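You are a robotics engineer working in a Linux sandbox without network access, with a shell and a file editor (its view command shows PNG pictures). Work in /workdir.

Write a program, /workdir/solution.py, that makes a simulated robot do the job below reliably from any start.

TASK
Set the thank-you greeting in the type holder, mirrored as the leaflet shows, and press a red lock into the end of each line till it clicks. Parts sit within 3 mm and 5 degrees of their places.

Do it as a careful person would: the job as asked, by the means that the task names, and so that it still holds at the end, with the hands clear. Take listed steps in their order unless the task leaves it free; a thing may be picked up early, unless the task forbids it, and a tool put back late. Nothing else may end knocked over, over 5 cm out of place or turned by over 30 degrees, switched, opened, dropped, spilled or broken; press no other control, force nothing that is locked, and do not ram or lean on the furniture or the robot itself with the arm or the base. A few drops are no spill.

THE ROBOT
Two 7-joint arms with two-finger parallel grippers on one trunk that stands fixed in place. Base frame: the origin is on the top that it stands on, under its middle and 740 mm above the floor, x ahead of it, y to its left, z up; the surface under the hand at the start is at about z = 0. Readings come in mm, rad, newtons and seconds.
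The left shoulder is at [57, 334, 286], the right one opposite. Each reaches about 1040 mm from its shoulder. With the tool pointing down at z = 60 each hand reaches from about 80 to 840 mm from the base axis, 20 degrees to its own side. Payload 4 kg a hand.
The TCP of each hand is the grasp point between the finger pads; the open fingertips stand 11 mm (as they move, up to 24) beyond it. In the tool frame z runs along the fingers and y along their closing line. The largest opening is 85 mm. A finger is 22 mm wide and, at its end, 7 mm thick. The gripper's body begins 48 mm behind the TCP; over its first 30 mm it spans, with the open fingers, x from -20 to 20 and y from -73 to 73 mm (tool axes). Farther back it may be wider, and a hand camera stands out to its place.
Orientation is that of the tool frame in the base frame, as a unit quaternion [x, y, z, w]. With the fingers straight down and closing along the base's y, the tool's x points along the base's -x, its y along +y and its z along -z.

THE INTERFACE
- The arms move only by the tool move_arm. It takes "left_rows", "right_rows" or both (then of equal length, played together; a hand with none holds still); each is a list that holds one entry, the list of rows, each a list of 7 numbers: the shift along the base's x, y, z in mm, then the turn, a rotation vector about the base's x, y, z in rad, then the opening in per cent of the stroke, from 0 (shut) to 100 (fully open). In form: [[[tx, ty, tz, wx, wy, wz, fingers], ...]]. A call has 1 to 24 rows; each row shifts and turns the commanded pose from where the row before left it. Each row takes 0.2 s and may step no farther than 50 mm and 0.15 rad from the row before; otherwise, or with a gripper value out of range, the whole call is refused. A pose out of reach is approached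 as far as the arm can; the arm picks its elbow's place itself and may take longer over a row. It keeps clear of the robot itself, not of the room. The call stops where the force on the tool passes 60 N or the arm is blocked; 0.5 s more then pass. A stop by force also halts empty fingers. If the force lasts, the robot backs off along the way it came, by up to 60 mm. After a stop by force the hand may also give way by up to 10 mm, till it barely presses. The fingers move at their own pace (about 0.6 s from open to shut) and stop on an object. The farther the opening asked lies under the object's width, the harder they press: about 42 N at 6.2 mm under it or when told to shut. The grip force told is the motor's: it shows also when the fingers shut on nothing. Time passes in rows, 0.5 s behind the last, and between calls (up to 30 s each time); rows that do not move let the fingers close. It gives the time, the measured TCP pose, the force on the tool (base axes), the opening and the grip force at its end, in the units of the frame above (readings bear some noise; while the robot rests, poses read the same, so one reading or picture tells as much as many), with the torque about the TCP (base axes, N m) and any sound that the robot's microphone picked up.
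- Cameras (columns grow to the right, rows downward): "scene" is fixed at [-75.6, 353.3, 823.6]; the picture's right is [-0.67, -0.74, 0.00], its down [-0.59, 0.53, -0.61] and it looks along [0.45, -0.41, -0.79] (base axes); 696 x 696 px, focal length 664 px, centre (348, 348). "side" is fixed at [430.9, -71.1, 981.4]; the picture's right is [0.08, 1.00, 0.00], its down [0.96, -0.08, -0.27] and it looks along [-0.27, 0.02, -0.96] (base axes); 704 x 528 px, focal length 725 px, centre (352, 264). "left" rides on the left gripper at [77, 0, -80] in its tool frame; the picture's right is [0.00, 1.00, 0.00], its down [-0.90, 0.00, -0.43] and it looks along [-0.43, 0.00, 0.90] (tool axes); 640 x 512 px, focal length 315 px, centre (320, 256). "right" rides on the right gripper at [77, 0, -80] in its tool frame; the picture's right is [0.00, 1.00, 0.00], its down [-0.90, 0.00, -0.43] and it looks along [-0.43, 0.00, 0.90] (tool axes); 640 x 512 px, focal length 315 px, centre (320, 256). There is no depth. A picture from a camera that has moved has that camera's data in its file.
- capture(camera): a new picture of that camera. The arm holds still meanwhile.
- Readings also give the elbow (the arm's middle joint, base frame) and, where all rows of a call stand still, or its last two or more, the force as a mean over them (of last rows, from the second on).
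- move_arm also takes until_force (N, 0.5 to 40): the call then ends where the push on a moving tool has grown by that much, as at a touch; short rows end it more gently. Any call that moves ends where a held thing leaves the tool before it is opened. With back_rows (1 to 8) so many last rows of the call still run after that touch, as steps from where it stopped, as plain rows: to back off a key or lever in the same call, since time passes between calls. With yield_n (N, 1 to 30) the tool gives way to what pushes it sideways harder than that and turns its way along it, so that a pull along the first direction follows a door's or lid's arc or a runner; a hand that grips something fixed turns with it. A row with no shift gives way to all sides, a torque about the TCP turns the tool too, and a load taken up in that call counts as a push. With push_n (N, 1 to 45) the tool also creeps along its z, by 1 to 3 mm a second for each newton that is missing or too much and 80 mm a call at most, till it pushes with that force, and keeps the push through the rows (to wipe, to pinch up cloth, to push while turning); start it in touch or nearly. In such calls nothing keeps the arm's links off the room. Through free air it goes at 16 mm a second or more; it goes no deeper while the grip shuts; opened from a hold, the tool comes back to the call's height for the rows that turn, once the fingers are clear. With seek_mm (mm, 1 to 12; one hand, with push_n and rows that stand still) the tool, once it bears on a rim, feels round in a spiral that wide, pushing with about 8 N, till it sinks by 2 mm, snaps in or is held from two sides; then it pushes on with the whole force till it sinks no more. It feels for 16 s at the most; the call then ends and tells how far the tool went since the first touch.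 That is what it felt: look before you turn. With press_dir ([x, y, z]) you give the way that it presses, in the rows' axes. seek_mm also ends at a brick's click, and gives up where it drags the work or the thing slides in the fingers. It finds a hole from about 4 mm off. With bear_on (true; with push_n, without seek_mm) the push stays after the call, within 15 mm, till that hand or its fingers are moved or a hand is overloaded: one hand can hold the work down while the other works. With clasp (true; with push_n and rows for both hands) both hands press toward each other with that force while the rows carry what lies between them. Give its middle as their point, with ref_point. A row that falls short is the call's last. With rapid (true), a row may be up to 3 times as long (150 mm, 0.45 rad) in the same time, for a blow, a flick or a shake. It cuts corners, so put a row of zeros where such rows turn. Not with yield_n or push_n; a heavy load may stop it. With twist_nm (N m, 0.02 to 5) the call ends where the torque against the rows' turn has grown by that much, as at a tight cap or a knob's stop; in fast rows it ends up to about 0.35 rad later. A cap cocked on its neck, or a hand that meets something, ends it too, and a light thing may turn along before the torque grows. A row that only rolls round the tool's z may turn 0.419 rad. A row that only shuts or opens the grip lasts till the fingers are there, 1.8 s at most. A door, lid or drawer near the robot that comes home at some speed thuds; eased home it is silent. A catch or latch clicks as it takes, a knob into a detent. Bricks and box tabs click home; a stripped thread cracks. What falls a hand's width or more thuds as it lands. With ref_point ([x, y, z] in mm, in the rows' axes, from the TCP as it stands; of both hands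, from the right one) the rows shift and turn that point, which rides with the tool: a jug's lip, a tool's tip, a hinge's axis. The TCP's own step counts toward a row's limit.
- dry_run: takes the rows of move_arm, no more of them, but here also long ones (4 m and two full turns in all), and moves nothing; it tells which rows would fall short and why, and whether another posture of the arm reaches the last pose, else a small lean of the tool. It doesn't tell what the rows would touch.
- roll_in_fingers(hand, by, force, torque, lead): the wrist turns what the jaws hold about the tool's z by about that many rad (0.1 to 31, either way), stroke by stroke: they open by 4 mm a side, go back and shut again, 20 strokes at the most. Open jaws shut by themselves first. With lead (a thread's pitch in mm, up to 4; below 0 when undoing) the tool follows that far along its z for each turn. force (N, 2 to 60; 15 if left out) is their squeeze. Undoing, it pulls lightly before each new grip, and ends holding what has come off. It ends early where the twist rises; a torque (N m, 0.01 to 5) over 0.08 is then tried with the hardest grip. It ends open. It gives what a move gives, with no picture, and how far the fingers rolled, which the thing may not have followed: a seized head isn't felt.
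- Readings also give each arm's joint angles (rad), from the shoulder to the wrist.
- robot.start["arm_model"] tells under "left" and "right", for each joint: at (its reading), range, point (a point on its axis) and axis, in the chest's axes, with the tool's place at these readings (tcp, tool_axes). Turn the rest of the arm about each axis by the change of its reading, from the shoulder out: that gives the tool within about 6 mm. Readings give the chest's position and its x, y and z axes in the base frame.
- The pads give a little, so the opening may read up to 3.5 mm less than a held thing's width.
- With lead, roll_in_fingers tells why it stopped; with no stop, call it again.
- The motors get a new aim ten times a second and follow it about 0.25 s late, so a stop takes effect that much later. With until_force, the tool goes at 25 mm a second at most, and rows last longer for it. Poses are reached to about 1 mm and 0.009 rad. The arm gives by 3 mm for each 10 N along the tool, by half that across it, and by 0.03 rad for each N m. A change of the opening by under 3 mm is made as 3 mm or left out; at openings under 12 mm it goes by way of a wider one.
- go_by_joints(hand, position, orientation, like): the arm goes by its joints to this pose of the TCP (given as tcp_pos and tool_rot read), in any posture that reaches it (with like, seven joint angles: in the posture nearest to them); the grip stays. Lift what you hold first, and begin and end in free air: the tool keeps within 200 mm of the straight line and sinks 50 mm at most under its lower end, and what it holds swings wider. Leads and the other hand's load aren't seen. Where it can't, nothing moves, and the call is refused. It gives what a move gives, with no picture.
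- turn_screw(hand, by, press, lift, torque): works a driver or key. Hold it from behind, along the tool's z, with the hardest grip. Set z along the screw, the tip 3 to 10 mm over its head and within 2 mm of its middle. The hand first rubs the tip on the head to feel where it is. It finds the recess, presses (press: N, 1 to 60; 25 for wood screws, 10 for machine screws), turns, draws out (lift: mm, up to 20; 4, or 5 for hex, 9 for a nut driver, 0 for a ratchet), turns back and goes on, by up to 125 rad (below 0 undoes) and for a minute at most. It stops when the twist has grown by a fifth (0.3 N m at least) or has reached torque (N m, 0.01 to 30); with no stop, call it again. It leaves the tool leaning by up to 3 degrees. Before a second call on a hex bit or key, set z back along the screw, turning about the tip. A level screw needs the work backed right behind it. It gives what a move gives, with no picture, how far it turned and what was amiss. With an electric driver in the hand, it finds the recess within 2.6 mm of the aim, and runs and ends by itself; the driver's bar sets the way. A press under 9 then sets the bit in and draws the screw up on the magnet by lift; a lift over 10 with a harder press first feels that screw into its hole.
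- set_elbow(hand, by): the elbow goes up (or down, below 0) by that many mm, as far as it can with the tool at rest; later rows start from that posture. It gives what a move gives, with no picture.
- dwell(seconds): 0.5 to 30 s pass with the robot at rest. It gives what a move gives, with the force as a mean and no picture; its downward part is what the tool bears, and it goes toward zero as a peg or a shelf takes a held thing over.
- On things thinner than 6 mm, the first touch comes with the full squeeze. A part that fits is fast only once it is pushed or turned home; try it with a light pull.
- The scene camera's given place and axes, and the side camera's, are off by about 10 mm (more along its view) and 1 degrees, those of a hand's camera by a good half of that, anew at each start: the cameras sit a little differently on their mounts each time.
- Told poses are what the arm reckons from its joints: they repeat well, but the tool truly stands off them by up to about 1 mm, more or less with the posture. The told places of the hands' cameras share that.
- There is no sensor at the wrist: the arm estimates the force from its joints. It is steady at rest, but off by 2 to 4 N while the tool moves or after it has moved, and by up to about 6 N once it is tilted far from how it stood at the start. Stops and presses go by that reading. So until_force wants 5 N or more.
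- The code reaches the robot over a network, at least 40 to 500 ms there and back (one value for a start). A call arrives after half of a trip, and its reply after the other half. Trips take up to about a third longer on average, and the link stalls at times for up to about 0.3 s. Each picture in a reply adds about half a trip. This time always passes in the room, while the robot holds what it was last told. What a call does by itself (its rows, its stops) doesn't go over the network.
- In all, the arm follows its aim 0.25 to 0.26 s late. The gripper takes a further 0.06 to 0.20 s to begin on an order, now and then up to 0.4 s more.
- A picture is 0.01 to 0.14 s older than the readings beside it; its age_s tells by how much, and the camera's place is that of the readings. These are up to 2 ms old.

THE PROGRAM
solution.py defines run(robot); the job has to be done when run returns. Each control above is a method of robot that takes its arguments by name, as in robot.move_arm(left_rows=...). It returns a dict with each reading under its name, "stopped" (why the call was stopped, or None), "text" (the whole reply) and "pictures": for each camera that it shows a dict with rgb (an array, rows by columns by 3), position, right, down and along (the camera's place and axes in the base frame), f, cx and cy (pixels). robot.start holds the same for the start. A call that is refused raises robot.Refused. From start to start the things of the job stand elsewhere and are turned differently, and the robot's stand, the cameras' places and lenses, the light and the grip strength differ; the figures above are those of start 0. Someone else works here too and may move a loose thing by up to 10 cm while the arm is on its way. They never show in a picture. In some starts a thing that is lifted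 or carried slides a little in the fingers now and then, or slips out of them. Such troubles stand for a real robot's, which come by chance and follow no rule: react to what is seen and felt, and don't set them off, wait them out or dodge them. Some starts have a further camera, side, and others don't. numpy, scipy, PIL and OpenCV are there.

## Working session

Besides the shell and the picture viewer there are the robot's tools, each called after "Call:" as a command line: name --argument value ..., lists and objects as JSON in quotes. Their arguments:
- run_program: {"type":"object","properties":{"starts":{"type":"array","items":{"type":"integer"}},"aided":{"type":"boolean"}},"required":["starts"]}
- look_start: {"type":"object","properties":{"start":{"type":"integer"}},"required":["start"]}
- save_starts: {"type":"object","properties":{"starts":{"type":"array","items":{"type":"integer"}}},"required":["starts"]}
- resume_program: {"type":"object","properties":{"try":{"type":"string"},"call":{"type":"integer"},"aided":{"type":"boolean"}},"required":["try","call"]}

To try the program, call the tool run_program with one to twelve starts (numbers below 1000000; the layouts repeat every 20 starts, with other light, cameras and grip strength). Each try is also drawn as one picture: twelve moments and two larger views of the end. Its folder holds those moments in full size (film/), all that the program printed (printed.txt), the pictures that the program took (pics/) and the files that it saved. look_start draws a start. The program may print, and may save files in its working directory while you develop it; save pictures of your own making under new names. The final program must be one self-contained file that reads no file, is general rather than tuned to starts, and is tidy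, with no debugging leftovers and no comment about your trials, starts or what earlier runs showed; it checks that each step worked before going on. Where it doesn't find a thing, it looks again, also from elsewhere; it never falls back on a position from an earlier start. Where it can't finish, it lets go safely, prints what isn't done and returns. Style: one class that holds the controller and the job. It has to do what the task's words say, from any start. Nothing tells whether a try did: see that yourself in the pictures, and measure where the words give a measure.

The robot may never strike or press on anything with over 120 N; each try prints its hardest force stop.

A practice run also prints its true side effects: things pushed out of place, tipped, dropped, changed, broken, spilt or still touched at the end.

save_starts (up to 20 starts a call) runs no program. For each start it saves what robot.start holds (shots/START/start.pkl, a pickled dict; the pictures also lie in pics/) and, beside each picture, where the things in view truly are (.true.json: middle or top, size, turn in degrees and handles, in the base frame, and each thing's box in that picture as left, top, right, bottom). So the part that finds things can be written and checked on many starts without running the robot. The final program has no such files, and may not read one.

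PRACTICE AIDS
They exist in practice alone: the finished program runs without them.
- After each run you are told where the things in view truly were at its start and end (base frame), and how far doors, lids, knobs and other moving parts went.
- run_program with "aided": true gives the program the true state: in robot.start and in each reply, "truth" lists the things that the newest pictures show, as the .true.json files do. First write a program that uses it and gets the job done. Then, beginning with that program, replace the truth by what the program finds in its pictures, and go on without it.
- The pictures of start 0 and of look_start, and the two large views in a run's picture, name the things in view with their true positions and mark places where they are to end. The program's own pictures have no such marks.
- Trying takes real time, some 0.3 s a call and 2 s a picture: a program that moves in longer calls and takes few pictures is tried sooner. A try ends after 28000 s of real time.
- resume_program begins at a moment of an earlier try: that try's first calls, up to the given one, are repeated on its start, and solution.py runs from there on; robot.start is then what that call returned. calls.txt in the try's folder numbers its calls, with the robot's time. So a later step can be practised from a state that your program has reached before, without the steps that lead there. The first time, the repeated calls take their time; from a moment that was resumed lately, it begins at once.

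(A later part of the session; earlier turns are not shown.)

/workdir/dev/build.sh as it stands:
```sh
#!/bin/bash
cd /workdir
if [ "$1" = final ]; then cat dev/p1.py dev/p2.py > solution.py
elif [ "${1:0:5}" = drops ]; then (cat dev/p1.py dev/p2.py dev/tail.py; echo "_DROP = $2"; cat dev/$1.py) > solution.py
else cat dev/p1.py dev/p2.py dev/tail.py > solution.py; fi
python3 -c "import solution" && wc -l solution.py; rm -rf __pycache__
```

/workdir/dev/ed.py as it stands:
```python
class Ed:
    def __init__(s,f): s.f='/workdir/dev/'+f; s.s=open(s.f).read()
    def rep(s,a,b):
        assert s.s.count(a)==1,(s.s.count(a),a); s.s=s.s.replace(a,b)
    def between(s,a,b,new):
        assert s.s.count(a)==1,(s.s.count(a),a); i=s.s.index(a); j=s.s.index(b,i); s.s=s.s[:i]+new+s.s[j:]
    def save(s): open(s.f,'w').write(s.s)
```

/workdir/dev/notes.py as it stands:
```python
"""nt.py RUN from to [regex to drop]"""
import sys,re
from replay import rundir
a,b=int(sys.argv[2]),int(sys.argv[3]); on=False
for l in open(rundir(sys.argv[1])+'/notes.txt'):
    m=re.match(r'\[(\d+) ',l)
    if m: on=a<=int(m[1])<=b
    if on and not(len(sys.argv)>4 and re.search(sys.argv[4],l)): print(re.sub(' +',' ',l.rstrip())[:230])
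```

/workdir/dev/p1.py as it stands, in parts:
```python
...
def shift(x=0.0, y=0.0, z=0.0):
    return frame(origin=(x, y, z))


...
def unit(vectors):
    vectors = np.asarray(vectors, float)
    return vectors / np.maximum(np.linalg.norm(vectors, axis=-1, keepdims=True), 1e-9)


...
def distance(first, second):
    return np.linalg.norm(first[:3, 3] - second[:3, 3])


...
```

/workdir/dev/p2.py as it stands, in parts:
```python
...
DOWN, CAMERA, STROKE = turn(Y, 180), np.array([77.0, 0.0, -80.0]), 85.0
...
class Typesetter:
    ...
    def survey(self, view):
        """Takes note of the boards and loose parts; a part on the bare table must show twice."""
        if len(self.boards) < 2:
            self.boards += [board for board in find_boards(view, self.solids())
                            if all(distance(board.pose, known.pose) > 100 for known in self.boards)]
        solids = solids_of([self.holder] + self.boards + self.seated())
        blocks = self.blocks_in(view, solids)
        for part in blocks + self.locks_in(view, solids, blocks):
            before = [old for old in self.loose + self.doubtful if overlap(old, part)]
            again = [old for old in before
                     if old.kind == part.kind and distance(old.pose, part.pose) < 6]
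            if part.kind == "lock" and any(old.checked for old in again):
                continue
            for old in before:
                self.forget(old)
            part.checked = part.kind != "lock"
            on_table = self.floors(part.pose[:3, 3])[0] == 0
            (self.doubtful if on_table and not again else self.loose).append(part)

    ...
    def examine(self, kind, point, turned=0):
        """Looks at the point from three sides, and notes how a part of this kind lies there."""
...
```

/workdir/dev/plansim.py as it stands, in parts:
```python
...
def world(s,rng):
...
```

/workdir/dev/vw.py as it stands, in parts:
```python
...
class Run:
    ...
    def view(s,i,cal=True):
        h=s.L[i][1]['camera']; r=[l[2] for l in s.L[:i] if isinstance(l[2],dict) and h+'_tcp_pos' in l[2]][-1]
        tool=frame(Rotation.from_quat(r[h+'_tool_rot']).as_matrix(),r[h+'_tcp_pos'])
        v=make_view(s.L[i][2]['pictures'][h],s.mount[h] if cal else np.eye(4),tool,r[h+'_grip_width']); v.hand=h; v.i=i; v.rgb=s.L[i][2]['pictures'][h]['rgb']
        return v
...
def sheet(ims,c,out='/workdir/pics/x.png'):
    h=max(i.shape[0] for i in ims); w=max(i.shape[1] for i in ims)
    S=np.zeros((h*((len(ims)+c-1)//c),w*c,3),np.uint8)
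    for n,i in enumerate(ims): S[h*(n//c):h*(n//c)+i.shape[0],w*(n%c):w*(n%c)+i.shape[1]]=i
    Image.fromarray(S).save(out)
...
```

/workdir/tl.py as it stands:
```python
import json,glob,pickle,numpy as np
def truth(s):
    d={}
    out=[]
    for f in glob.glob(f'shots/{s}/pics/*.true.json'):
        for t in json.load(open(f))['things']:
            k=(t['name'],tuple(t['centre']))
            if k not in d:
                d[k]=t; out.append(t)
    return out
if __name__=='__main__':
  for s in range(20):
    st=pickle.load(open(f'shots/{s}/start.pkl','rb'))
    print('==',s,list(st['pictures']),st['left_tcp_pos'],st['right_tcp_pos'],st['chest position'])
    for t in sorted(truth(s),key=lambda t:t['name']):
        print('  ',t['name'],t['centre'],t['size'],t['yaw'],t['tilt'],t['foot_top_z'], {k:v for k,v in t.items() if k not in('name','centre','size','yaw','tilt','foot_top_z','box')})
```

Call:
run_program --starts '[27,7,3,9,12,16]' --aided true

```text
start 27: the program ran to its end; ended at 795 s after 407 calls; force stops 0; side effects: none; picture: runs/024_start27/film.png
truly, at the start (base frame, mm): type holder middle [228.0, -93.0, 7.0], turned 173.0 degrees; letter t block middle [254.0, 199.0, 18.0], turned -156.0 degrees; letter h block middle [234.0, -349.0, 18.0], turned 65.0 degrees; letter a block middle [278.0, -390.0, 18.0], turned -96.0 degrees; letter n block middle [243.0, 55.0, 18.0], turned -92.0 degrees; letter k block middle [300.0, 177.0, 18.0], turned -92.0 degrees; heart type block middle [303.0, 72.0, 18.0], turned 2.0 degrees; letter y block middle [301.0, -279.0, 18.0], turned -2.0 degrees; letter o block middle [297.0, 115.0, 18.0], turned -92.0 degrees; letter u block middle [245.0, 117.0, 18.0], turned -92.0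 degrees; heart type block middle [284.0, -328.0, 18.0], turned -96.0 degrees; wavy border stamp middle [181.0, -317.0, 18.0], turned -96.0 degrees; line lock middle [194.0, 203.0, 13.0], turned -138.0 degrees; line lock middle [193.0, 119.0, 16.0], turned -92.0 degrees; line lock middle [191.0, 57.0, 16.0], turned -92.0 degrees; type holder leaflet middle [499.0, -195.0, 133.0], turned -90.0 degrees
truly, at the end (base frame, mm): type holder middle [228.0, -93.0, 7.0], turned 173.0 degrees; letter t block middle [163.0, -127.0, 18.0], turned 173.0 degrees; letter h block middle [188.0, -130.0, 18.0], turned -7.0 degrees; letter a block middle [215.0, -134.0, 18.0], turned 173.0 degrees; letter n block middle [242.0, -137.0, 18.0], turned 173.0 degrees; letter k block middle [268.0, -140.0, 18.0], turned 173.0 degrees; heart type block middle [273.0, -99.0, 18.0], turned 173.0 degrees; letter y block middle [194.0, -89.0, 18.0], turned 173.0 degrees; letter o block middle [221.0, -93.0, 18.0], turned 173.0 degrees; letter u block middle [248.0, -96.0, 18.0], turned 173.0 degrees; heart type block middle [169.0, -86.0, 18.0], turned 173.0 degrees; wavy border stamp middle [226.0, -51.0, 18.0], turned 173.0 degrees; line lock middle [194.0, 203.0, 13.0], turned -139.0 degrees; line lock middle [193.0, 119.0, 16.0], turned -92.0 degrees; line lock middle [191.0, 57.0, 16.0], turned -92.0 degrees
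[72] Trying again: the H is not where it was seen.
[153] Trying again: the K slipped out of the fingers.
[276] Trying again: the border slipped out of the fingers.
[407] The greeting is set and locked.
cpu 64 s, sim 794 s, calls 408

start 7: the program ran to its end; ended at 890 s after 407 calls; force stops 0; side effects: none; picture: runs/024_start7/film.png
truly, at the start (base frame, mm): type holder middle [228.0, -93.0, 7.0], turned 173.0 degrees; letter t block middle [254.0, 199.0, 18.0], turned -156.0 degrees; letter h block middle [234.0, -349.0, 18.0], turned 65.0 degrees; letter a block middle [278.0, -390.0, 18.0], turned -96.0 degrees; letter n block middle [243.0, 55.0, 18.0], turned -92.0 degrees; letter k block middle [300.0, 177.0, 18.0], turned -92.0 degrees; heart type block middle [303.0, 72.0, 18.0], turned 2.0 degrees; letter y block middle [301.0, -279.0, 18.0], turned -2.0 degrees; letter o block middle [297.0, 115.0, 18.0], turned -92.0 degrees; letter u block middle [245.0, 117.0, 18.0], turned -92.0 degrees; heart type block middle [284.0, -328.0, 18.0], turned -96.0 degrees; wavy border stamp middle [181.0, -317.0, 18.0], turned -96.0 degrees; line lock middle [194.0, 203.0, 13.0], turned -138.0 degrees; line lock middle [193.0, 119.0, 16.0], turned -92.0 degrees; line lock middle [191.0, 57.0, 16.0], turned -92.0 degrees; type holder leaflet middle [499.0, -195.0, 133.0], turned -90.0 degrees
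truly, at the end (base frame, mm): type holder middle [228.0, -93.0, 7.0], turned 173.0 degrees; letter t block middle [163.0, -127.0, 18.0], turned 173.0 degrees; letter h block middle [188.0, -130.0, 18.0], turned -7.0 degrees; letter a block middle [216.0, -134.0, 18.0], turned 173.0 degrees; letter n block middle [242.0, -137.0, 18.0], turned 173.0 degrees; letter k block middle [268.0, -140.0, 18.0], turned 173.0 degrees; heart type block middle [274.0, -99.0, 18.0], turned 173.0 degrees; letter y block middle [194.0, -89.0, 18.0], turned 173.0 degrees; letter o block middle [221.0, -93.0, 18.0], turned 173.0 degrees; letter u block middle [248.0, -95.0, 18.0], turned 173.0 degrees; heart type block middle [168.0, -86.0, 18.0], turned 173.0 degrees; wavy border stamp middle [226.0, -52.0, 18.0], turned 173.0 degrees; line lock middle [194.0, 204.0, 13.0], turned -139.0 degrees; line lock middle [193.0, 120.0, 16.0], turned -92.0 degrees; line lock middle [191.0, 59.0, 16.0], turned -92.0 degrees
[72] Trying again: the H is not where it was seen.
[407] The greeting is set and locked.
cpu 54 s, sim 890 s, calls 408

start 3: the program ran to its end; ended at 1573 s after 628 calls; force stops 0; side effects: none; picture: runs/024_start3/film.png
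truly, at the start (base frame, mm): type holder middle [154.0, -115.0, 7.0], turned 172.0 degrees; letter t block middle [235.0, 172.0, 18.0], turned -90.0 degrees; letter h block middle [237.0, -262.0, 18.0], turned 62.0 degrees; letter a block middle [286.0, -323.0, 18.0], turned 23.0 degrees; letter n block middle [235.0, 48.0, 18.0], turned -90.0 degrees; letter k block middle [281.0, 189.0, 18.0], turned 12.0 degrees; heart type block middle [297.0, 34.0, 18.0], turned 43.0 degrees; letter y block middle [293.0, -262.0, 18.0], turned 86.0 degrees; letter o block middle [302.0, 125.0, 18.0], turned 92.0 degrees; letter u block middle [250.0, 130.0, 18.0], turned 163.0 degrees; heart type block middle [230.0, -393.0, 18.0], turned 174.0 degrees; wavy border stamp middle [178.0, -320.0, 18.0], turned -96.0 degrees; line lock middle [191.0, 184.0, 13.0], turned -16.0 degrees; line lock middle [183.0, 110.0, 16.0], turned -90.0 degrees; line lock middle [183.0, 48.0, 16.0], turned -90.0 degrees; type holder leaflet middle [470.0, -102.0, 133.0], turned -89.0 degrees
truly, at the end (base frame, mm): type holder middle [154.0, -115.0, 7.0], turned 172.0 degrees; letter t block middle [88.0, -148.0, 18.0], turned 172.0 degrees; letter h block middle [113.0, -151.0, 18.0], turned -8.0 degrees; letter a block middle [141.0, -155.0, 18.0], turned 172.0 degrees; letter n block middle [168.0, -158.0, 18.0], turned 172.0 degrees; letter k block middle [193.0, -162.0, 18.0], turned 172.0 degrees; heart type block middle [94.0, -106.0, 18.0], turned 172.0 degrees; letter y block middle [119.0, -110.0, 18.0], turned 172.0 degrees; letter o block middle [147.0, -114.0, 18.0], turned -8.0 degrees; letter u block middle [174.0, -117.0, 18.0], turned 172.0 degrees; heart type block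 middle [198.0, -121.0, 18.0], turned 172.0 degrees; wavy border stamp middle [122.0, -269.0, 20.0], turned 143.0 degrees; line lock middle [191.0, 184.0, 13.0], turned -17.0 degrees; line lock middle [183.0, 110.0, 16.0], turned -90.0 degrees; line lock middle [183.0, 48.0, 16.0], turned -90.0 degrees
[491] Trying again: there seems to be no way to take the border.
[625] Giving up: no border is to be seen.
[628] Not done: border.
cpu 271 s, sim 1573 s, calls 629

start 9: the program ran to its end; ended at 1101 s after 424 calls; force stops 0; side effects: none; picture: runs/024_start9/film.png
truly, at the start (base frame, mm): type holder middle [182.0, -61.0, 7.0], turned -65.0 degrees; letter t block middle [235.0, 222.0, 18.0], turned -90.0 degrees; letter h block middle [247.0, -204.0, 18.0], turned 93.0 degrees; letter a block middle [298.0, -219.0, 18.0], turned 89.0 degrees; letter n block middle [235.0, 98.0, 18.0], turned -90.0 degrees; letter k block middle [287.0, 222.0, 18.0], turned -90.0 degrees; heart type block middle [299.0, 95.0, 18.0], turned 120.0 degrees; letter y block middle [257.0, -277.0, 18.0], turned 61.0 degrees; letter o block middle [291.0, 147.0, 18.0], turned 54.0 degrees; letter u block middle [235.0, 160.0, 18.0], turned -90.0 degrees; heart type block middle [231.0, -349.0, 18.0], turned 52.0 degrees; wavy border stamp middle [183.0, -280.0, 18.0], turned -90.0 degrees; line lock middle [191.0, 241.0, 13.0], turned 127.0 degrees; line lock middle [190.0, 185.0, 13.0], turned -179.0 degrees; line lock middle [173.0, 102.0, 13.0], turned 180.0 degrees; type holder leaflet middle [509.0, -157.0, 133.0], turned -89.0 degrees
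truly, at the end (base frame, mm): type holder middle [182.0, -61.0, 7.0], turned -65.0 degrees; letter t block middle [245.0, -98.0, 18.0], turned -65.0 degrees; letter h block middle [235.0, -76.0, 18.0], turned 115.0 degrees; letter a block middle [222.0, -51.0, 18.0], turned -65.0 degrees; letter n block middle [211.0, -27.0, 18.0], turned -65.0 degrees; letter k block middle [201.0, -4.0, 18.0], turned -65.0 degrees; heart type block middle [163.0, -20.0, 18.0], turned -65.0 degrees; letter y block middle [196.0, -93.0, 18.0], turned -65.0 degrees; letter o block middle [185.0, -68.0, 18.0], turned -65.0 degrees; letter u block middle [173.0, -43.0, 18.0], turned -65.0 degrees; heart type block middle [207.0, -116.0, 18.0], turned -65.0 degrees; wavy border stamp middle [122.0, -290.0, 19.0], turned -28.0 degrees; line lock middle [191.0, 241.0, 13.0], turned 129.0 degrees; line lock middle [190.0, 185.0, 13.0], turned -178.0 degrees; line lock middle [173.0, 102.0, 13.0], turned -179.0 degrees
[420] Giving up: no border is to be seen.
[424] Not done: border.
cpu 152 s, sim 1100 s, calls 425

start 12: the program ran to its end; ended at 912 s after 444 calls; force stops 0; side effects: none; picture: runs/024_start12/film.png
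truly, at the start (base frame, mm): type holder middle [217.0, -43.0, 7.0], turned 1.0 degrees; letter t block middle [247.0, 238.0, 18.0], turned -95.0 degrees; letter h block middle [259.0, -273.0, 18.0], turned 4.0 degrees; letter a block middle [285.0, -328.0, 18.0], turned -83.0 degrees; letter n block middle [237.0, 114.0, 18.0], turned -95.0 degrees; letter k block middle [299.0, 234.0, 18.0], turned -95.0 degrees; heart type block middle [297.0, 95.0, 18.0], turned -48.0 degrees; letter y block middle [271.0, -205.0, 18.0], turned -83.0 degrees; letter o block middle [301.0, 179.0, 18.0], turned -8.0 degrees; letter u block middle [238.0, 195.0, 18.0], turned -7.0 degrees; heart type block middle [221.0, -356.0, 18.0], turned 7.0 degrees; wavy border stamp middle [175.0, -278.0, 18.0], turned -83.0 degrees; line lock middle [182.0, 224.0, 13.0], turned 0.0 degrees; line lock middle [190.0, 181.0, 16.0], turned -95.0 degrees; line lock middle [185.0, 119.0, 16.0], turned -95.0 degrees; type holder leaflet middle [494.0, -92.0, 133.0], turned -99.0 degrees
truly, at the end (base frame, mm): type holder middle [217.0, -42.0, 7.0], turned 1.0 degrees; letter t block middle [277.0, -1.0, 18.0], turned 1.0 degrees; letter h block middle [252.0, 0.0, 18.0], turned 1.0 degrees; letter a block middle [224.0, -1.0, 18.0], turned 1.0 degrees; letter n block middle [197.0, -1.0, 18.0], turned -179.0 degrees; letter k block middle [172.0, -2.0, 18.0], turned 1.0 degrees; heart type block middle [277.0, -42.0, 18.0], turned 1.0 degrees; letter y block middle [252.0, -42.0, 18.0], turned 1.0 degrees; letter o block middle [224.0, -42.0, 18.0], turned 1.0 degrees; letter u block middle [197.0, -42.0, 18.0], turned 1.0 degrees; heart type block middle [172.0, -43.0, 18.0], turned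 1.0 degrees; wavy border stamp middle [225.0, -83.0, 18.0], turned 1.0 degrees; line lock middle [182.0, 224.0, 13.0], turned 0.0 degrees; line lock middle [190.0, 181.0, 16.0], turned -95.0 degrees; line lock middle [185.0, 119.0, 16.0], turned -95.0 degrees
[273] Trying again: the border is not where it was seen.
[444] The greeting is set and locked.
cpu 85 s, sim 912 s, calls 445

start 16: the program ran to its end; ended at 1193 s after 524 calls; force stops 0; side effects: none; picture: runs/024_start16/film.png
truly, at the start (base frame, mm): type holder middle [210.0, 55.0, 7.0], turned -174.0 degrees; letter t block middle [285.0, 322.0, 18.0], turned -90.0 degrees; letter h block middle [294.0, -173.0, 18.0], turned -91.0 degrees; letter a block middle [356.0, -246.0, 18.0], turned 180.0 degrees; letter n block middle [285.0, 198.0, 18.0], turned -90.0 degrees; letter k block middle [337.0, 322.0, 18.0], turned -90.0 degrees; heart type block middle [337.0, 198.0, 18.0], turned -90.0 degrees; letter y block middle [308.0, -91.0, 18.0], turned 54.0 degrees; letter o block middle [337.0, 260.0, 18.0], turned -90.0 degrees; letter u block middle [285.0, 260.0, 18.0], turned -90.0 degrees; heart type block middle [291.0, -232.0, 18.0], turned -148.0 degrees; wavy border stamp middle [242.0, -172.0, 18.0], turned -91.0 degrees; line lock middle [233.0, 322.0, 16.0], turned -90.0 degrees; line lock middle [227.0, 238.0, 13.0], turned 149.0 degrees; line lock middle [233.0, 198.0, 16.0], turned -90.0 degrees; type holder leaflet middle [557.0, -66.0, 133.0], turned -83.0 degrees
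truly, at the end (base frame, mm): type holder middle [210.0, 55.0, 7.0], turned -173.0 degrees; letter t block middle [155.0, 7.0, 18.0], turned -174.0 degrees; letter h block middle [180.0, 10.0, 18.0], turned 7.0 degrees; letter a block middle [207.0, 13.0, 18.0], turned -173.0 degrees; letter n block middle [234.0, 16.0, 18.0], turned -174.0 degrees; letter k block middle [259.0, 19.0, 18.0], turned -174.0 degrees; heart type block middle [150.0, 48.0, 18.0], turned -173.0 degrees; letter y block middle [175.0, 51.0, 18.0], turned -174.0 degrees; letter o block middle [203.0, 54.0, 18.0], turned -174.0 degrees; letter u block middle [230.0, 57.0, 18.0], turned -173.0 degrees; heart type block middle [255.0, 60.0, 18.0], turned -173.0 degrees; wavy border stamp middle [198.0, 96.0, 18.0], turned -173.0 degrees; line lock middle [233.0, 322.0, 16.0], turned -90.0 degrees; line lock middle [227.0, 238.0, 13.0], turned 150.0 degrees; line lock middle [295.0, 179.0, 16.0], turned -91.0 degrees
[320] Trying again: the border is not where it was seen.
[440] Trying again: the border is not where it was seen.
[524] The greeting is set and locked.
cpu 122 s, sim 1193 s, calls 525
```

```bash
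cd /workdir/dev; python3 notes.py 24.3 280 540 "fingers|last|lock\(|lower|holder True|survey (left|right)$" | cut -c1-250 | head -90
```

```text
[284 545s] confirm border (177.9 -321.0 16.4 y-95.8 t0.1)
[284 545s] -> border(177.7 -321.0 16.4 y-95.9 t0.0) s0.95 o0.95 l0.75 H
[292 560s] DROP border (160.3 -66.4 86.9 y-138.1 t154.2)
[298 568s] survey left
 border(156.7 -44.6 22.3 y-154.7 t15.7) s0.90 o0.90 l0.83 ?
[298 568s] search border
[301 583s] survey left
 border(156.4 -44.7 22.3 y-154.7 t15.6) s0.93 o0.92 l0.83
[301 583s] inspect ['T', 'H', 'A', 'N', 'K', 'heart', 'Y', 'O', 'U', 'heart'] min 9
[301 583s] PLAN border left border (156.4 -44.7 22.3 y-154.7 t15.6) -> slot gripcost 0 cost 17 [-71, 7, -26] [0, 31, -70]
[305 594s] confirm border (156.4 -44.7 22.3 y-154.7 t15.6)
[305 594s] -> border(156.3 -44.4 22.3 y-154.8 t14.8) s0.89 o0.90 l0.74 border(150.4 -49.5 10.5 y-152.6 t1.9) s0.15 o0.25 l0.22 H [7.16, -70.44, 22.53, 14.35, -4.58, 33.55]
[312 607s] DROP border (165.3 -169.3 101.3 y97.0 t134.0)
[324 644s] survey left
[324 644s] search border
[327 652s] examine border [ 115. -209. 18.]
[333 674s] => None | border(124.1 -193.7 30.9 y47.0 t164.1) s0.15 o0.35 l0.64 up[0, 0, -1] lean16 border(111.9 -209.1 24.5 y47.8 t88.9) s0.14 o0.30 l0.46 up[0, -1, 0] lean16 TRUE wavy border stamp [123.0, -197.0, 32.0] y-133.0 t80
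[336 703s] examine border [ 115. -209. 18.]
[343 732s] => border(124.2 -198.3 31.4 y-133.1 t79.6) s0.76 o0.83 l0.77 | border(124.2 -198.4 31.4 y-133.1 t79.7) s0.75 o0.83 l0.77 up[0, 1, 0] lean19 border(123.4 -197.7 33.1 y46.8 t163.9) s0.45 o0.62 l0.64 up[0, 0, -1] lean16 TR
[343 732s] inspect ['T', 'H', 'A', 'N', 'K', 'heart', 'Y', 'O', 'U', 'heart'] min 1.6
[343 732s] PLAN border left border (124.2 -198.3 31.4 y-133.1 t79.6) -> (200.0 -269.5 70.5 y165.0 t90.0) gripcost 90 cost 90 [-23, 49, -103] [59, -50, -16]
[347 764s] confirm border (124.2 -198.3 31.4 y-133.1 t79.6)
[347 764s] -> border(124.8 -197.4 31.7 y46.9 t80.2) s0.65 o0.75 l0.70 border(124.8 -197.4 31.7 y-133.1 t80.2) s0.65 o0.75 l0.70 H [18.0, 85.27, 31.63, 65.6, 48.64, 34.4]
[357 782s] held 1 border(199.4 -268.6 128.6 y165.2 t89.8) s0.63 o0.78 l0.70 change [-0.0, 0.81, -0.59, 0.16, 0.16, 0.21]
[367 803s] survey left
[367 803s] inspect ['T', 'H', 'A', 'N', 'K', 'heart', 'Y', 'O', 'U', 'heart'] min 9
[367 803s] PLAN border right border (200.4 -269.3 70.5 y164.9 t90.0) -> (240.0 90.5 16.3 y105.0 t0.0) gripcost 90 cost 120 [10, 61, 11] [-78, -62, -18]
[376 823s] confirm border (200.4 -269.3 70.5 y164.9 t90.0)
[376 823s] -> border(199.8 -269.4 70.3 y166.0 t90.0) s0.80 o0.79 l0.78 border(199.9 -269.4 70.4 y165.9 t90.0) s0.80 o0.79 l0.78 H
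[383 840s] held 1 border(240.2 90.2 181.7 y105.1 t0.3) s0.87 o0.89 l0.87 change [-0.26, -0.25, 0.17, 0.04, -0.28, -0.11]
[387 852s] PLAN border right border (239.9 90.9 16.3 y104.9 t0.0) -> slot gripcost 0 cost 16 [0, 36, -38] [0, 14, -102]
[389 856s] POSTURE right [ -10. 57. 57. 131. 29. 2. -109.] [ -9. 58. 55. 130. 41. 2. -121.]
[397 868s] confirm border (239.9 90.9 16.3 y104.9 t0.0)
[397 868s] -> border(239.5 90.7 16.7 y105.3 t0.2) s0.85 o0.89 l0.83 H
[405 880s] DROP border (144.4 -108.3 97.7 y77.5 t134.5)
[416 912s] survey right
 border(128.7 -105.4 39.5 y77.2 t0.2) s0.93 o0.91 l0.86
[416 912s] inspect ['T', 'H', 'A', 'N', 'K', 'heart', 'Y', 'O', 'U', 'heart'] min 9
[416 912s] PLAN border right border (128.7 -105.4 39.5 y77.2 t0.2) -> slot gripcost 0 cost 30 [-1, 15, -3] [0, 14, -102]
[419 927s] confirm border (128.7 -105.4 39.5 y77.2 t0.2)
[419 927s] -> border(128.7 -105.0 39.7 y77.2 t0.3) s0.82 o0.87 l0.90 border(126.3 -114.8 23.0 y75.1 t0.0) s0.18 o0.20 l0.38 H [26.33, -6.59, 40.02, 0.22, 0.11, -95.26]
[426 941s] DROP border (177.9 -258.8 98.5 y89.5 t131.7)
[434 953s] search border
[436 971s] examine border [ 108. -260. 18.]
[439 984s] => None | TRUE wavy border stamp [122.0, -269.0, 20.0] y143.0 t93 [0.0, 40.0]
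[441 989s] POSTURE left [-38. 2. 1. 105. -5. 58. 51.] [-25. 3. -13. 105. -4. 58. 50.]
[452 1011s] survey left
[454 1014s] survey left
[456 1018s] survey left
 heart(449.8 -129.7 10.3 y-98.3 t0.0) s0.61 o0.63 l0.92 ?
[456 1018s] examine border [ 399. -278. 18.]
[467 1034s] => None | border(402.8 -232.1 15.5 y91.0 t124.4) s0.31 o0.88 l0.69 up[0, -1, 0] lean34 border(409.8 -203.7 6.3 y-89.1 t145.8) s0.23 o0.75 l0.51 up[0, 0, -1] lean34 TRUE second type board [229.0, -326.0, 5.0] y-96.0 t0 
[476 1084s] examine border [ 166. -294. 18.]
[491 1122s] => border(122.5 -268.5 19.8 y-37.1 t93.2) s0.88 o0.87 l0.65 | border(122.5 -268.5 19.8 y-37.1 t93.2) s0.88 o0.87 l0.65 up[0, 1, 0] lean7 border(123.1 -269.3 19.1 y-35.7 t166.9) s0.24 o0.46 l0.68 up[0, 0, -1] lean13 TRU
[491 1122s] inspect ['T', 'H', 'A', 'N', 'K', 'heart', 'Y', 'O', 'U', 'heart'] min 1.48
[491 1122s] PRINT Trying again: there seems to be no way to take the border.
[493 1155s] survey left
[493 1155s] search border
[495 1161s] examine border [ 107. -257. 18.]
[495 1161s] => None | TRUE wavy border stamp [122.0, -269.0, 20.0] y143.0 t93 [0.0, 40.0]
[497 1164s] examine border [ 107. -257. 18.]
[497 1164s] => None | TRUE wavy border stamp [122.0, -269.0, 20.0] y143.0 t93 [0.0, 40.0]
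[509 1194s] examine border [ 166. -294. 18.]
[514 1212s] POSTURE left [-44. 3. 0. 109. 0. 56. -75.] [-32. 3. -13. 109. 1. 56. -76.]
[524 1232s] => None | border(117.5 -266.4 16.6 y-28.2 t89.7) s0.18 o0.34 l0.68 up[0, 1, 0] lean26 border(123.5 -270.1 18.1 y-27.5 t151.2) s0.18 o0.29 l0.68 up[0, 0, -1] lean29 TRUE wavy border stamp [122.0, -269.0, 20.0] y143.0 t9
[530 1279s] survey left
[532 1282s] survey left
[534 1286s] survey left
 heart(450.2 -129.5 10.3 y-98.4 t0.0) s0.61 o0.63 l0.92
[536 1292s] survey left
[538 1295s] survey left
[540 1299s] survey left
```

```bash
cd /workdir/dev; python3 notes.py 24.9 270 424 "fingers|last|lock\(|lower|holder True|survey (left|right)$" | cut -c1-250 | head -60
```

```text
[270 582s] DROP border (163.5 -130.4 87.9 y0.7 t158.5)
[276 600s] survey left
 border(144.0 -145.4 22.2 y-8.0 t11.4) s0.90 o0.89 l0.91 ?
[276 600s] search border
[279 617s] survey left
 border(143.1 -145.8 22.3 y-8.0 t11.2) s0.95 o0.95 l0.84
[279 617s] inspect ['T', 'H', 'A', 'N', 'K', 'heart', 'Y', 'O', 'U', 'heart'] min 9
[279 617s] PLAN border left border (143.1 -145.8 22.3 y-8.0 t11.2) -> slot gripcost 0 cost 11 [14, 48, -89] [0, 32, -13]
[282 625s] confirm border (143.1 -145.8 22.3 y-8.0 t11.2)
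[282 625s] -> border(143.2 -145.7 22.3 y-8.0 t11.3) s0.91 o0.90 l0.83 border(143.2 -145.7 22.1 y-8.0 t11.1) s0.91 o0.90 l0.83 H
[288 636s] DROP border (161.0 -210.5 89.2 y-23.1 t166.0)
[295 655s] survey left
[295 655s] search border
[303 685s] examine border [ 107. -285. 18.]
[303 685s] => None | TRUE wavy border stamp [122.0, -290.0, 19.0] y-28.0 t173 [0.0, 37.0]
[303 685s] examine border [ 168. -318. 18.]
[311 713s] => None | border(124.5 -297.0 -0.9 y165.1 t135.0) s0.17 o0.34 l0.61 up[0, 0, -1] lean45 border(115.8 -294.0 -10.4 y165.4 t134.6) s0.21 o0.29 l0.59 up[-1, 0, 0] lean45 TRUE wavy border stamp [122.0, -290.0, 19.0] y-28.0 
[317 755s] survey left
[319 758s] survey left
[329 786s] examine border [ 109. -281. 18.]
[333 800s] => None | TRUE wavy border stamp [122.0, -290.0, 19.0] y-28.0 t173 [0.0, 37.0]
[333 800s] examine border [ 168. -310. 18.]
[344 821s] => None | border(115.2 -297.2 10.6 y-16.8 t94.5) s0.27 o0.29 l0.65 up[0, 1, 0] lean29 border(119.5 -299.0 13.5 y163.0 t150.9) s0.21 o0.28 l0.62 up[0, 0, -1] lean29 TRUE wavy border stamp [122.0, -290.0, 19.0] y-28.0 t17
[347 858s] survey left
[350 867s] examine border [ 133. -298. 18.]
[350 867s] => None | TRUE wavy border stamp [122.0, -290.0, 19.0] y-28.0 t173 [0.0, 37.0]
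[353 876s] survey left
[355 880s] survey left
[357 884s] survey left
[359 888s] survey left
[359 888s] examine border [299. 329. 18.]
[368 909s] => None | border(255.8 360.6 -5.6 y-59.7 t149.9) s0.27 o0.29 l0.68 up[0, 0, -1] lean30 border(277.0 351.8 27.1 y135.4 t134.0) s0.22 o0.29 l0.64 up[-1, 0, 0] lean44 TRUE yellow t-shirt [339.0, 393.0, 22.0] yNone tNone No
[368 909s] examine border [258. 403. 18.]
[377 946s] => None | border(307.3 449.7 12.0 y28.4 t179.2) s0.29 o0.33 l0.69 up[0, 0, -1] lean1 border(316.4 451.7 24.7 y31.2 t125.9) s0.24 o0.24 l0.69 up[0, 1, 0] lean36 TRUE yellow t-shirt [339.0, 393.0, 22.0] yNone tNone None
[380 978s] survey left
[385 996s] examine border [ 124. -295. 18.]
[385 996s] => None | TRUE wavy border stamp [122.0, -290.0, 19.0] y-28.0 t173 [0.0, 37.0]
[391 1009s] survey left
[393 1015s] survey left
[405 1048s] survey right
[412 1066s] survey right
[414 1072s] survey right
[416 1075s] survey right
[418 1083s] survey right
[420 1089s] survey right
[420 1089s] PRINT Giving up: no border is to be seen.
[424 1100s] PRINT Not done: border.
```

```bash
cd /workdir/dev; python3 - <<'E'
from vw import *
ims=[]
for n,idx in (('24.3',(434,436,439,476,480,491)),('24.9',(303,305,311,329,333,350))):
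    R=Run(n)
    for i in idx:
        i=max(c for c in R.caps if c<=i); im=np.ascontiguousarray(list(R.L[i][2]['pictures'].values())[0]['rgb'][::-1,::-1]); cv2.putText(im,n+' '+str(i),(3,20),0,.7,(255,255,0),2); ims.append(cv2.resize(im,None,fx=.75,fy=.75,interpolation=cv2.INTER_AREA))
sheet(ims,4)
E
```

```text
(no output)
```

View /workdir/pics/x.png

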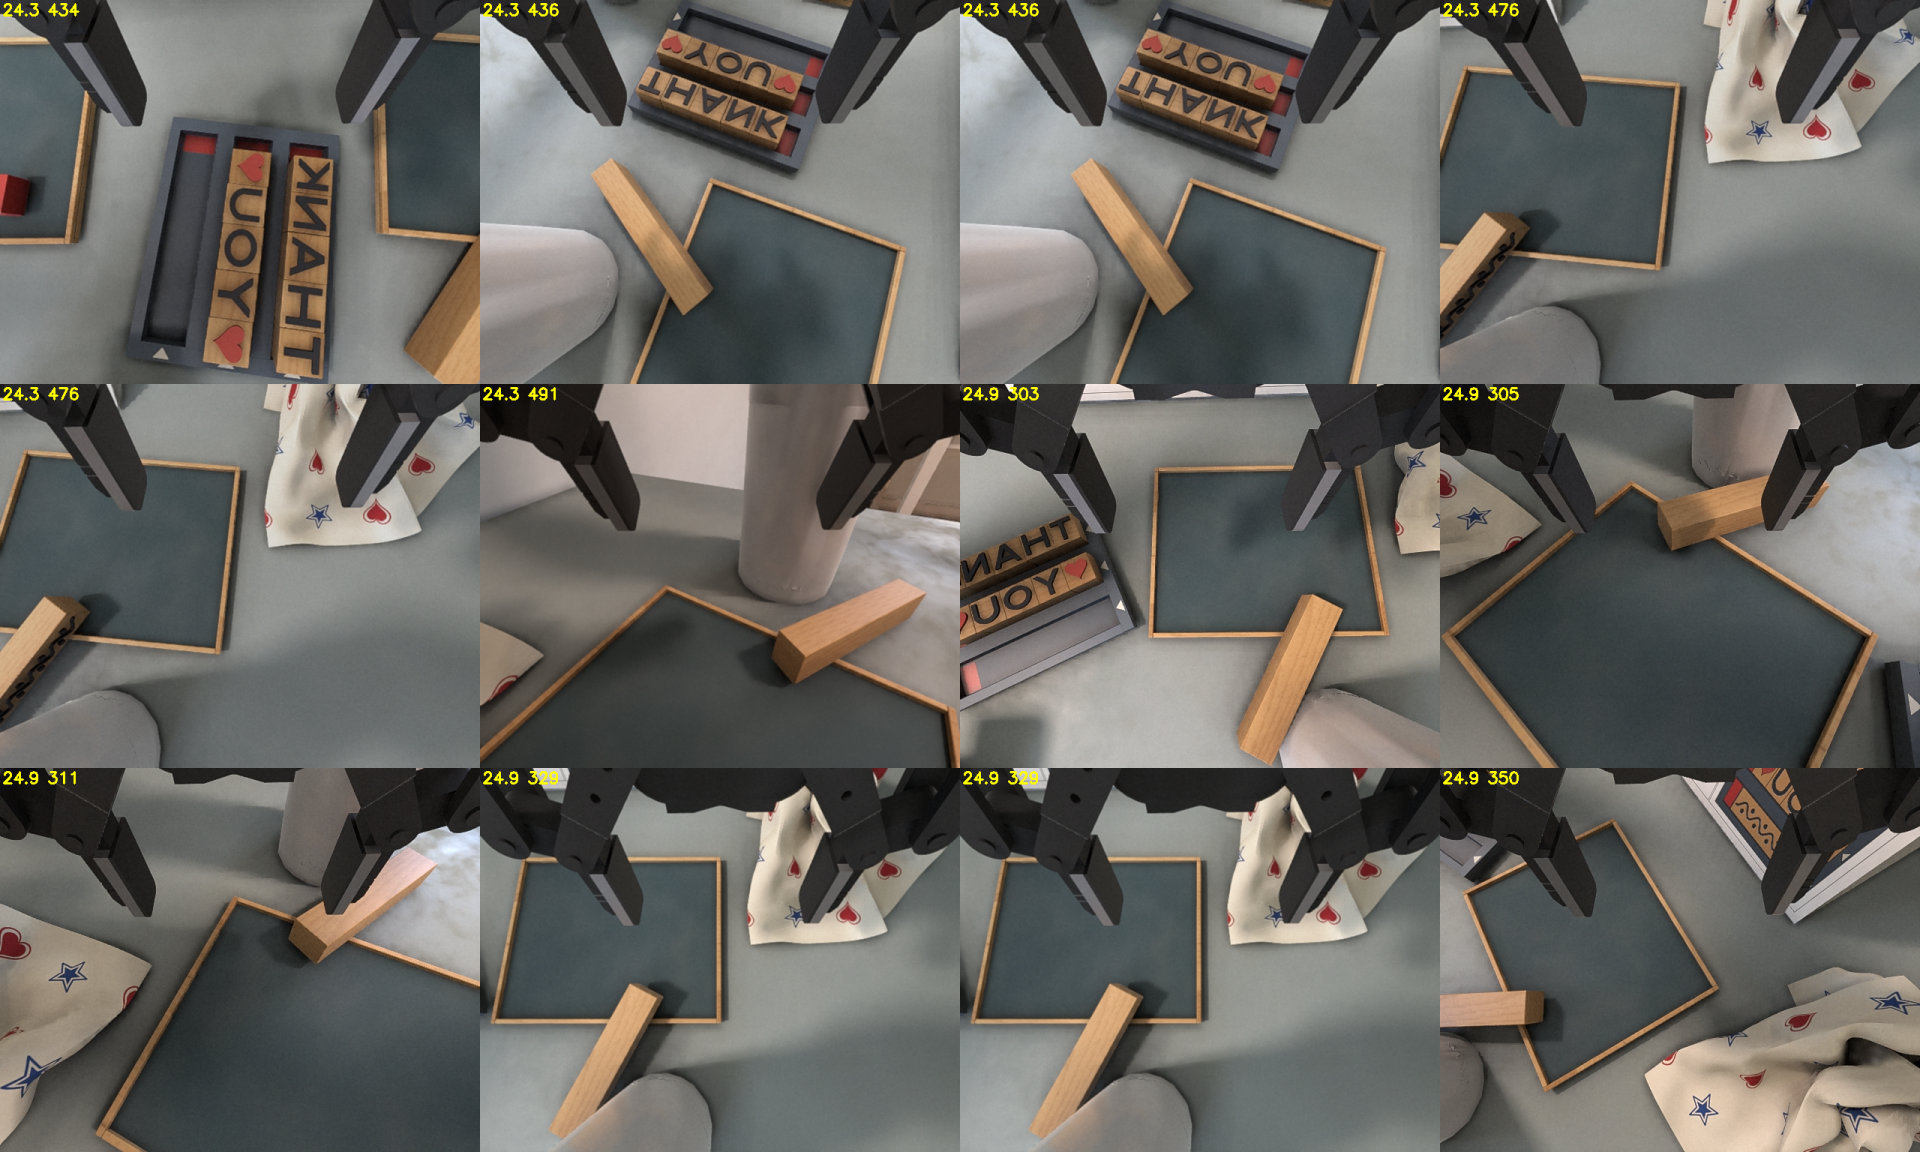

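```bash
cd /workdir/dev; cat > cover.py <<'E'
from plansim import *
t,_=world(3,np.random.default_rng(3))
class Fake(Typesetter):
    def use(s,h): s.hand=h
    def set_fingers(s,o): pass
    def travel(s,p): s.at_=p
    def posture(s): return np.zeros(7)
    def look(s): return Record(camera=s.at_@shift(*CAMERA))
    def identify(s,views,kind,point):
        c=np.array([unit(v.camera[:3,3]-point) for v in views])
        s.got=(len(views),int(np.degrees(np.arccos(np.clip((c@c.T).min(),-1,1)))) if len(views) else 0); s.loose=list(s.keep); return None
    def survey(s,v): pass
t.__class__=Fake; t.keep=list(t.loose)
for x in (90,120,150,180,210,260,320):
    row=[]
    for y in (-420,-360,-300,-270,-240,-210,-150,-60,0):
        t.hand='left'; t.examine('none',np.array([x,y,18.])); row.append('%d/%2d'%t.got)
    print(x,*row,flush=True)
E
timeout 570 python3 cover.py
```

```text
90 0/ 0 0/ 0 0/ 0 0/ 0 2/18 2/51 3/75 3/72 3/72
120 2/ 2 0/ 0 0/ 0 0/ 0 2/18 3/69 3/72 3/76 3/72
150 3/18 3/35 3/44 2/27 3/69 3/75 3/64 3/64 3/69
180 3/21 3/27 3/64 3/64 3/75 3/64 3/64 3/64 3/64
210 3/23 3/35 3/75 3/69 3/64 3/64 3/64 3/64 3/64
260 3/69 3/72 3/64 3/64 3/64 3/64 3/64 3/64 3/64
320 3/69 3/75 3/69 3/69 3/69 3/69 3/69 3/69 3/69
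```

```bash
cd /workdir; grep -h -B3 -A14 "border slipped" runs/0{14,15,16,17,18,19,20,24}_*/notes.txt | grep -E "slipped|border\(|PLAN border" | cut -c1-150 | head -70
```

```text
[426 863s] PRINT Trying again: the border slipped out of the fingers.
[265 460s] PRINT Trying again: the border slipped out of the fingers.
      border(218.6 -134.6 16.4 y-114.5 t0.2) s0.75 o0.75 l0.93
[269 467s] PLAN border left border (218.6 -134.6 16.4 y-114.5 t0.2) -> slot gripcost 0 cost 16 [0, 41, 43] [0, 21, 118]
[272 477s]    last border(219.2 -131.6 19.3 y-113.9 t2.5) s0.94 o0.92 l0.86 border(219.4 -131.6 16.6 y-113.8 t0.1) s0.42 o0.54 l0.70
[266 460s] PRINT Trying again: the border slipped out of the fingers.
      border(221.4 -213.5 16.5 y-60.1 t0.1) s0.75 o0.75 l0.91
[270 471s] PLAN border left border (221.4 -213.5 16.5 y-60.1 t0.1) -> slot gripcost 0 cost 10 [0, 50, -13] [0, 39, -56]
[273 483s]       -> border(222.2 -210.6 19.2 y-61.3 t2.5) s0.92 o0.91 l0.89 border(222.8 -210.6 16.9 y-61.1 t4.5) s0.43 o0.59 l0.70 H 
[279 491s]   held 1 border(246.8 -106.8 53.2 y-10.8 t0.6) s0.90 o0.89 l0.70 change [-0.25, -0.16, -0.16, -0.02, -0.33, 0.09]
[316 601s] PRINT Trying again: the border slipped out of the fingers.
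[329 638s]       => None | border(181.2 -221.3 23.1 y-86.4 t90.5) s0.32 o0.76 l0.70 up[0, 1, 0] lean3 border(178.4 -221.1 18.6 y-84.5 t177.8) s0.34 o0
[329 638s]    last border(181.2 -221.3 23.1 y-86.4 t90.5) s0.32 o0.76 l0.70 border(181.2 -221.3 23.1 y93.6 t90.5) s0.32 o0.76 l0.70
[255 481s] PRINT Trying again: the border slipped out of the fingers.
      border(175.9 -213.1 20.4 y-76.1 t2.8) s0.75 o0.82 l0.93 
[259 491s] PLAN border left border (175.9 -213.1 20.4 y-76.1 t2.8) -> slot gripcost 0 cost 10 [1, 54, -2] [0, 32, -13]
[262 504s]       -> border(175.7 -212.2 19.7 y-76.2 t4.3) s0.88 o0.88 l0.91 border(175.8 -212.6 20.2 y-76.2 t4.0) s0.87 o0.87 l0.91 H 
[268 512s]   held 1 border(145.0 -83.6 54.9 y-64.8 t0.7) s0.84 o0.86 l0.78 change [0.21, 0.33, -0.47, -0.02, 1.0, -0.19]
[276 494s] PRINT Trying again: the border slipped out of the fingers.
      border(180.8 -317.7 16.4 y-97.9 t0.0) s0.97 o0.96 l0.80
[284 512s] PLAN border left border (180.8 -317.7 16.4 y-97.9 t0.0) -> slot gripcost 36 cost 61 [-6, 42, 25] [-14, 43, 139]
[287 517s]       -> border(181.0 -317.8 16.5 y-97.9 t0.1) s0.95 o0.95 l0.78 H 
```

```bash
cd /workdir/dev; python3 - <<'E'
from ed import Ed
e=Ed('p2.py')
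e.rep('''        """Takes note of the boards and loose parts; a part on the bare table must show twice."""
''','''        """Notes the boards and loose parts; a part on the bare table must show from two places."""
        self.doubtful = [part for part in self.doubtful
                         if distance(part.matches[0].view.camera, view.camera) > 20]
''')
e.save()
E
awk 'length>100' p1.py p2.py; cp p1.py p1_025.bak; cp p2.py p2_025.bak; ./build.sh
```

```text
1907 solution.py
```

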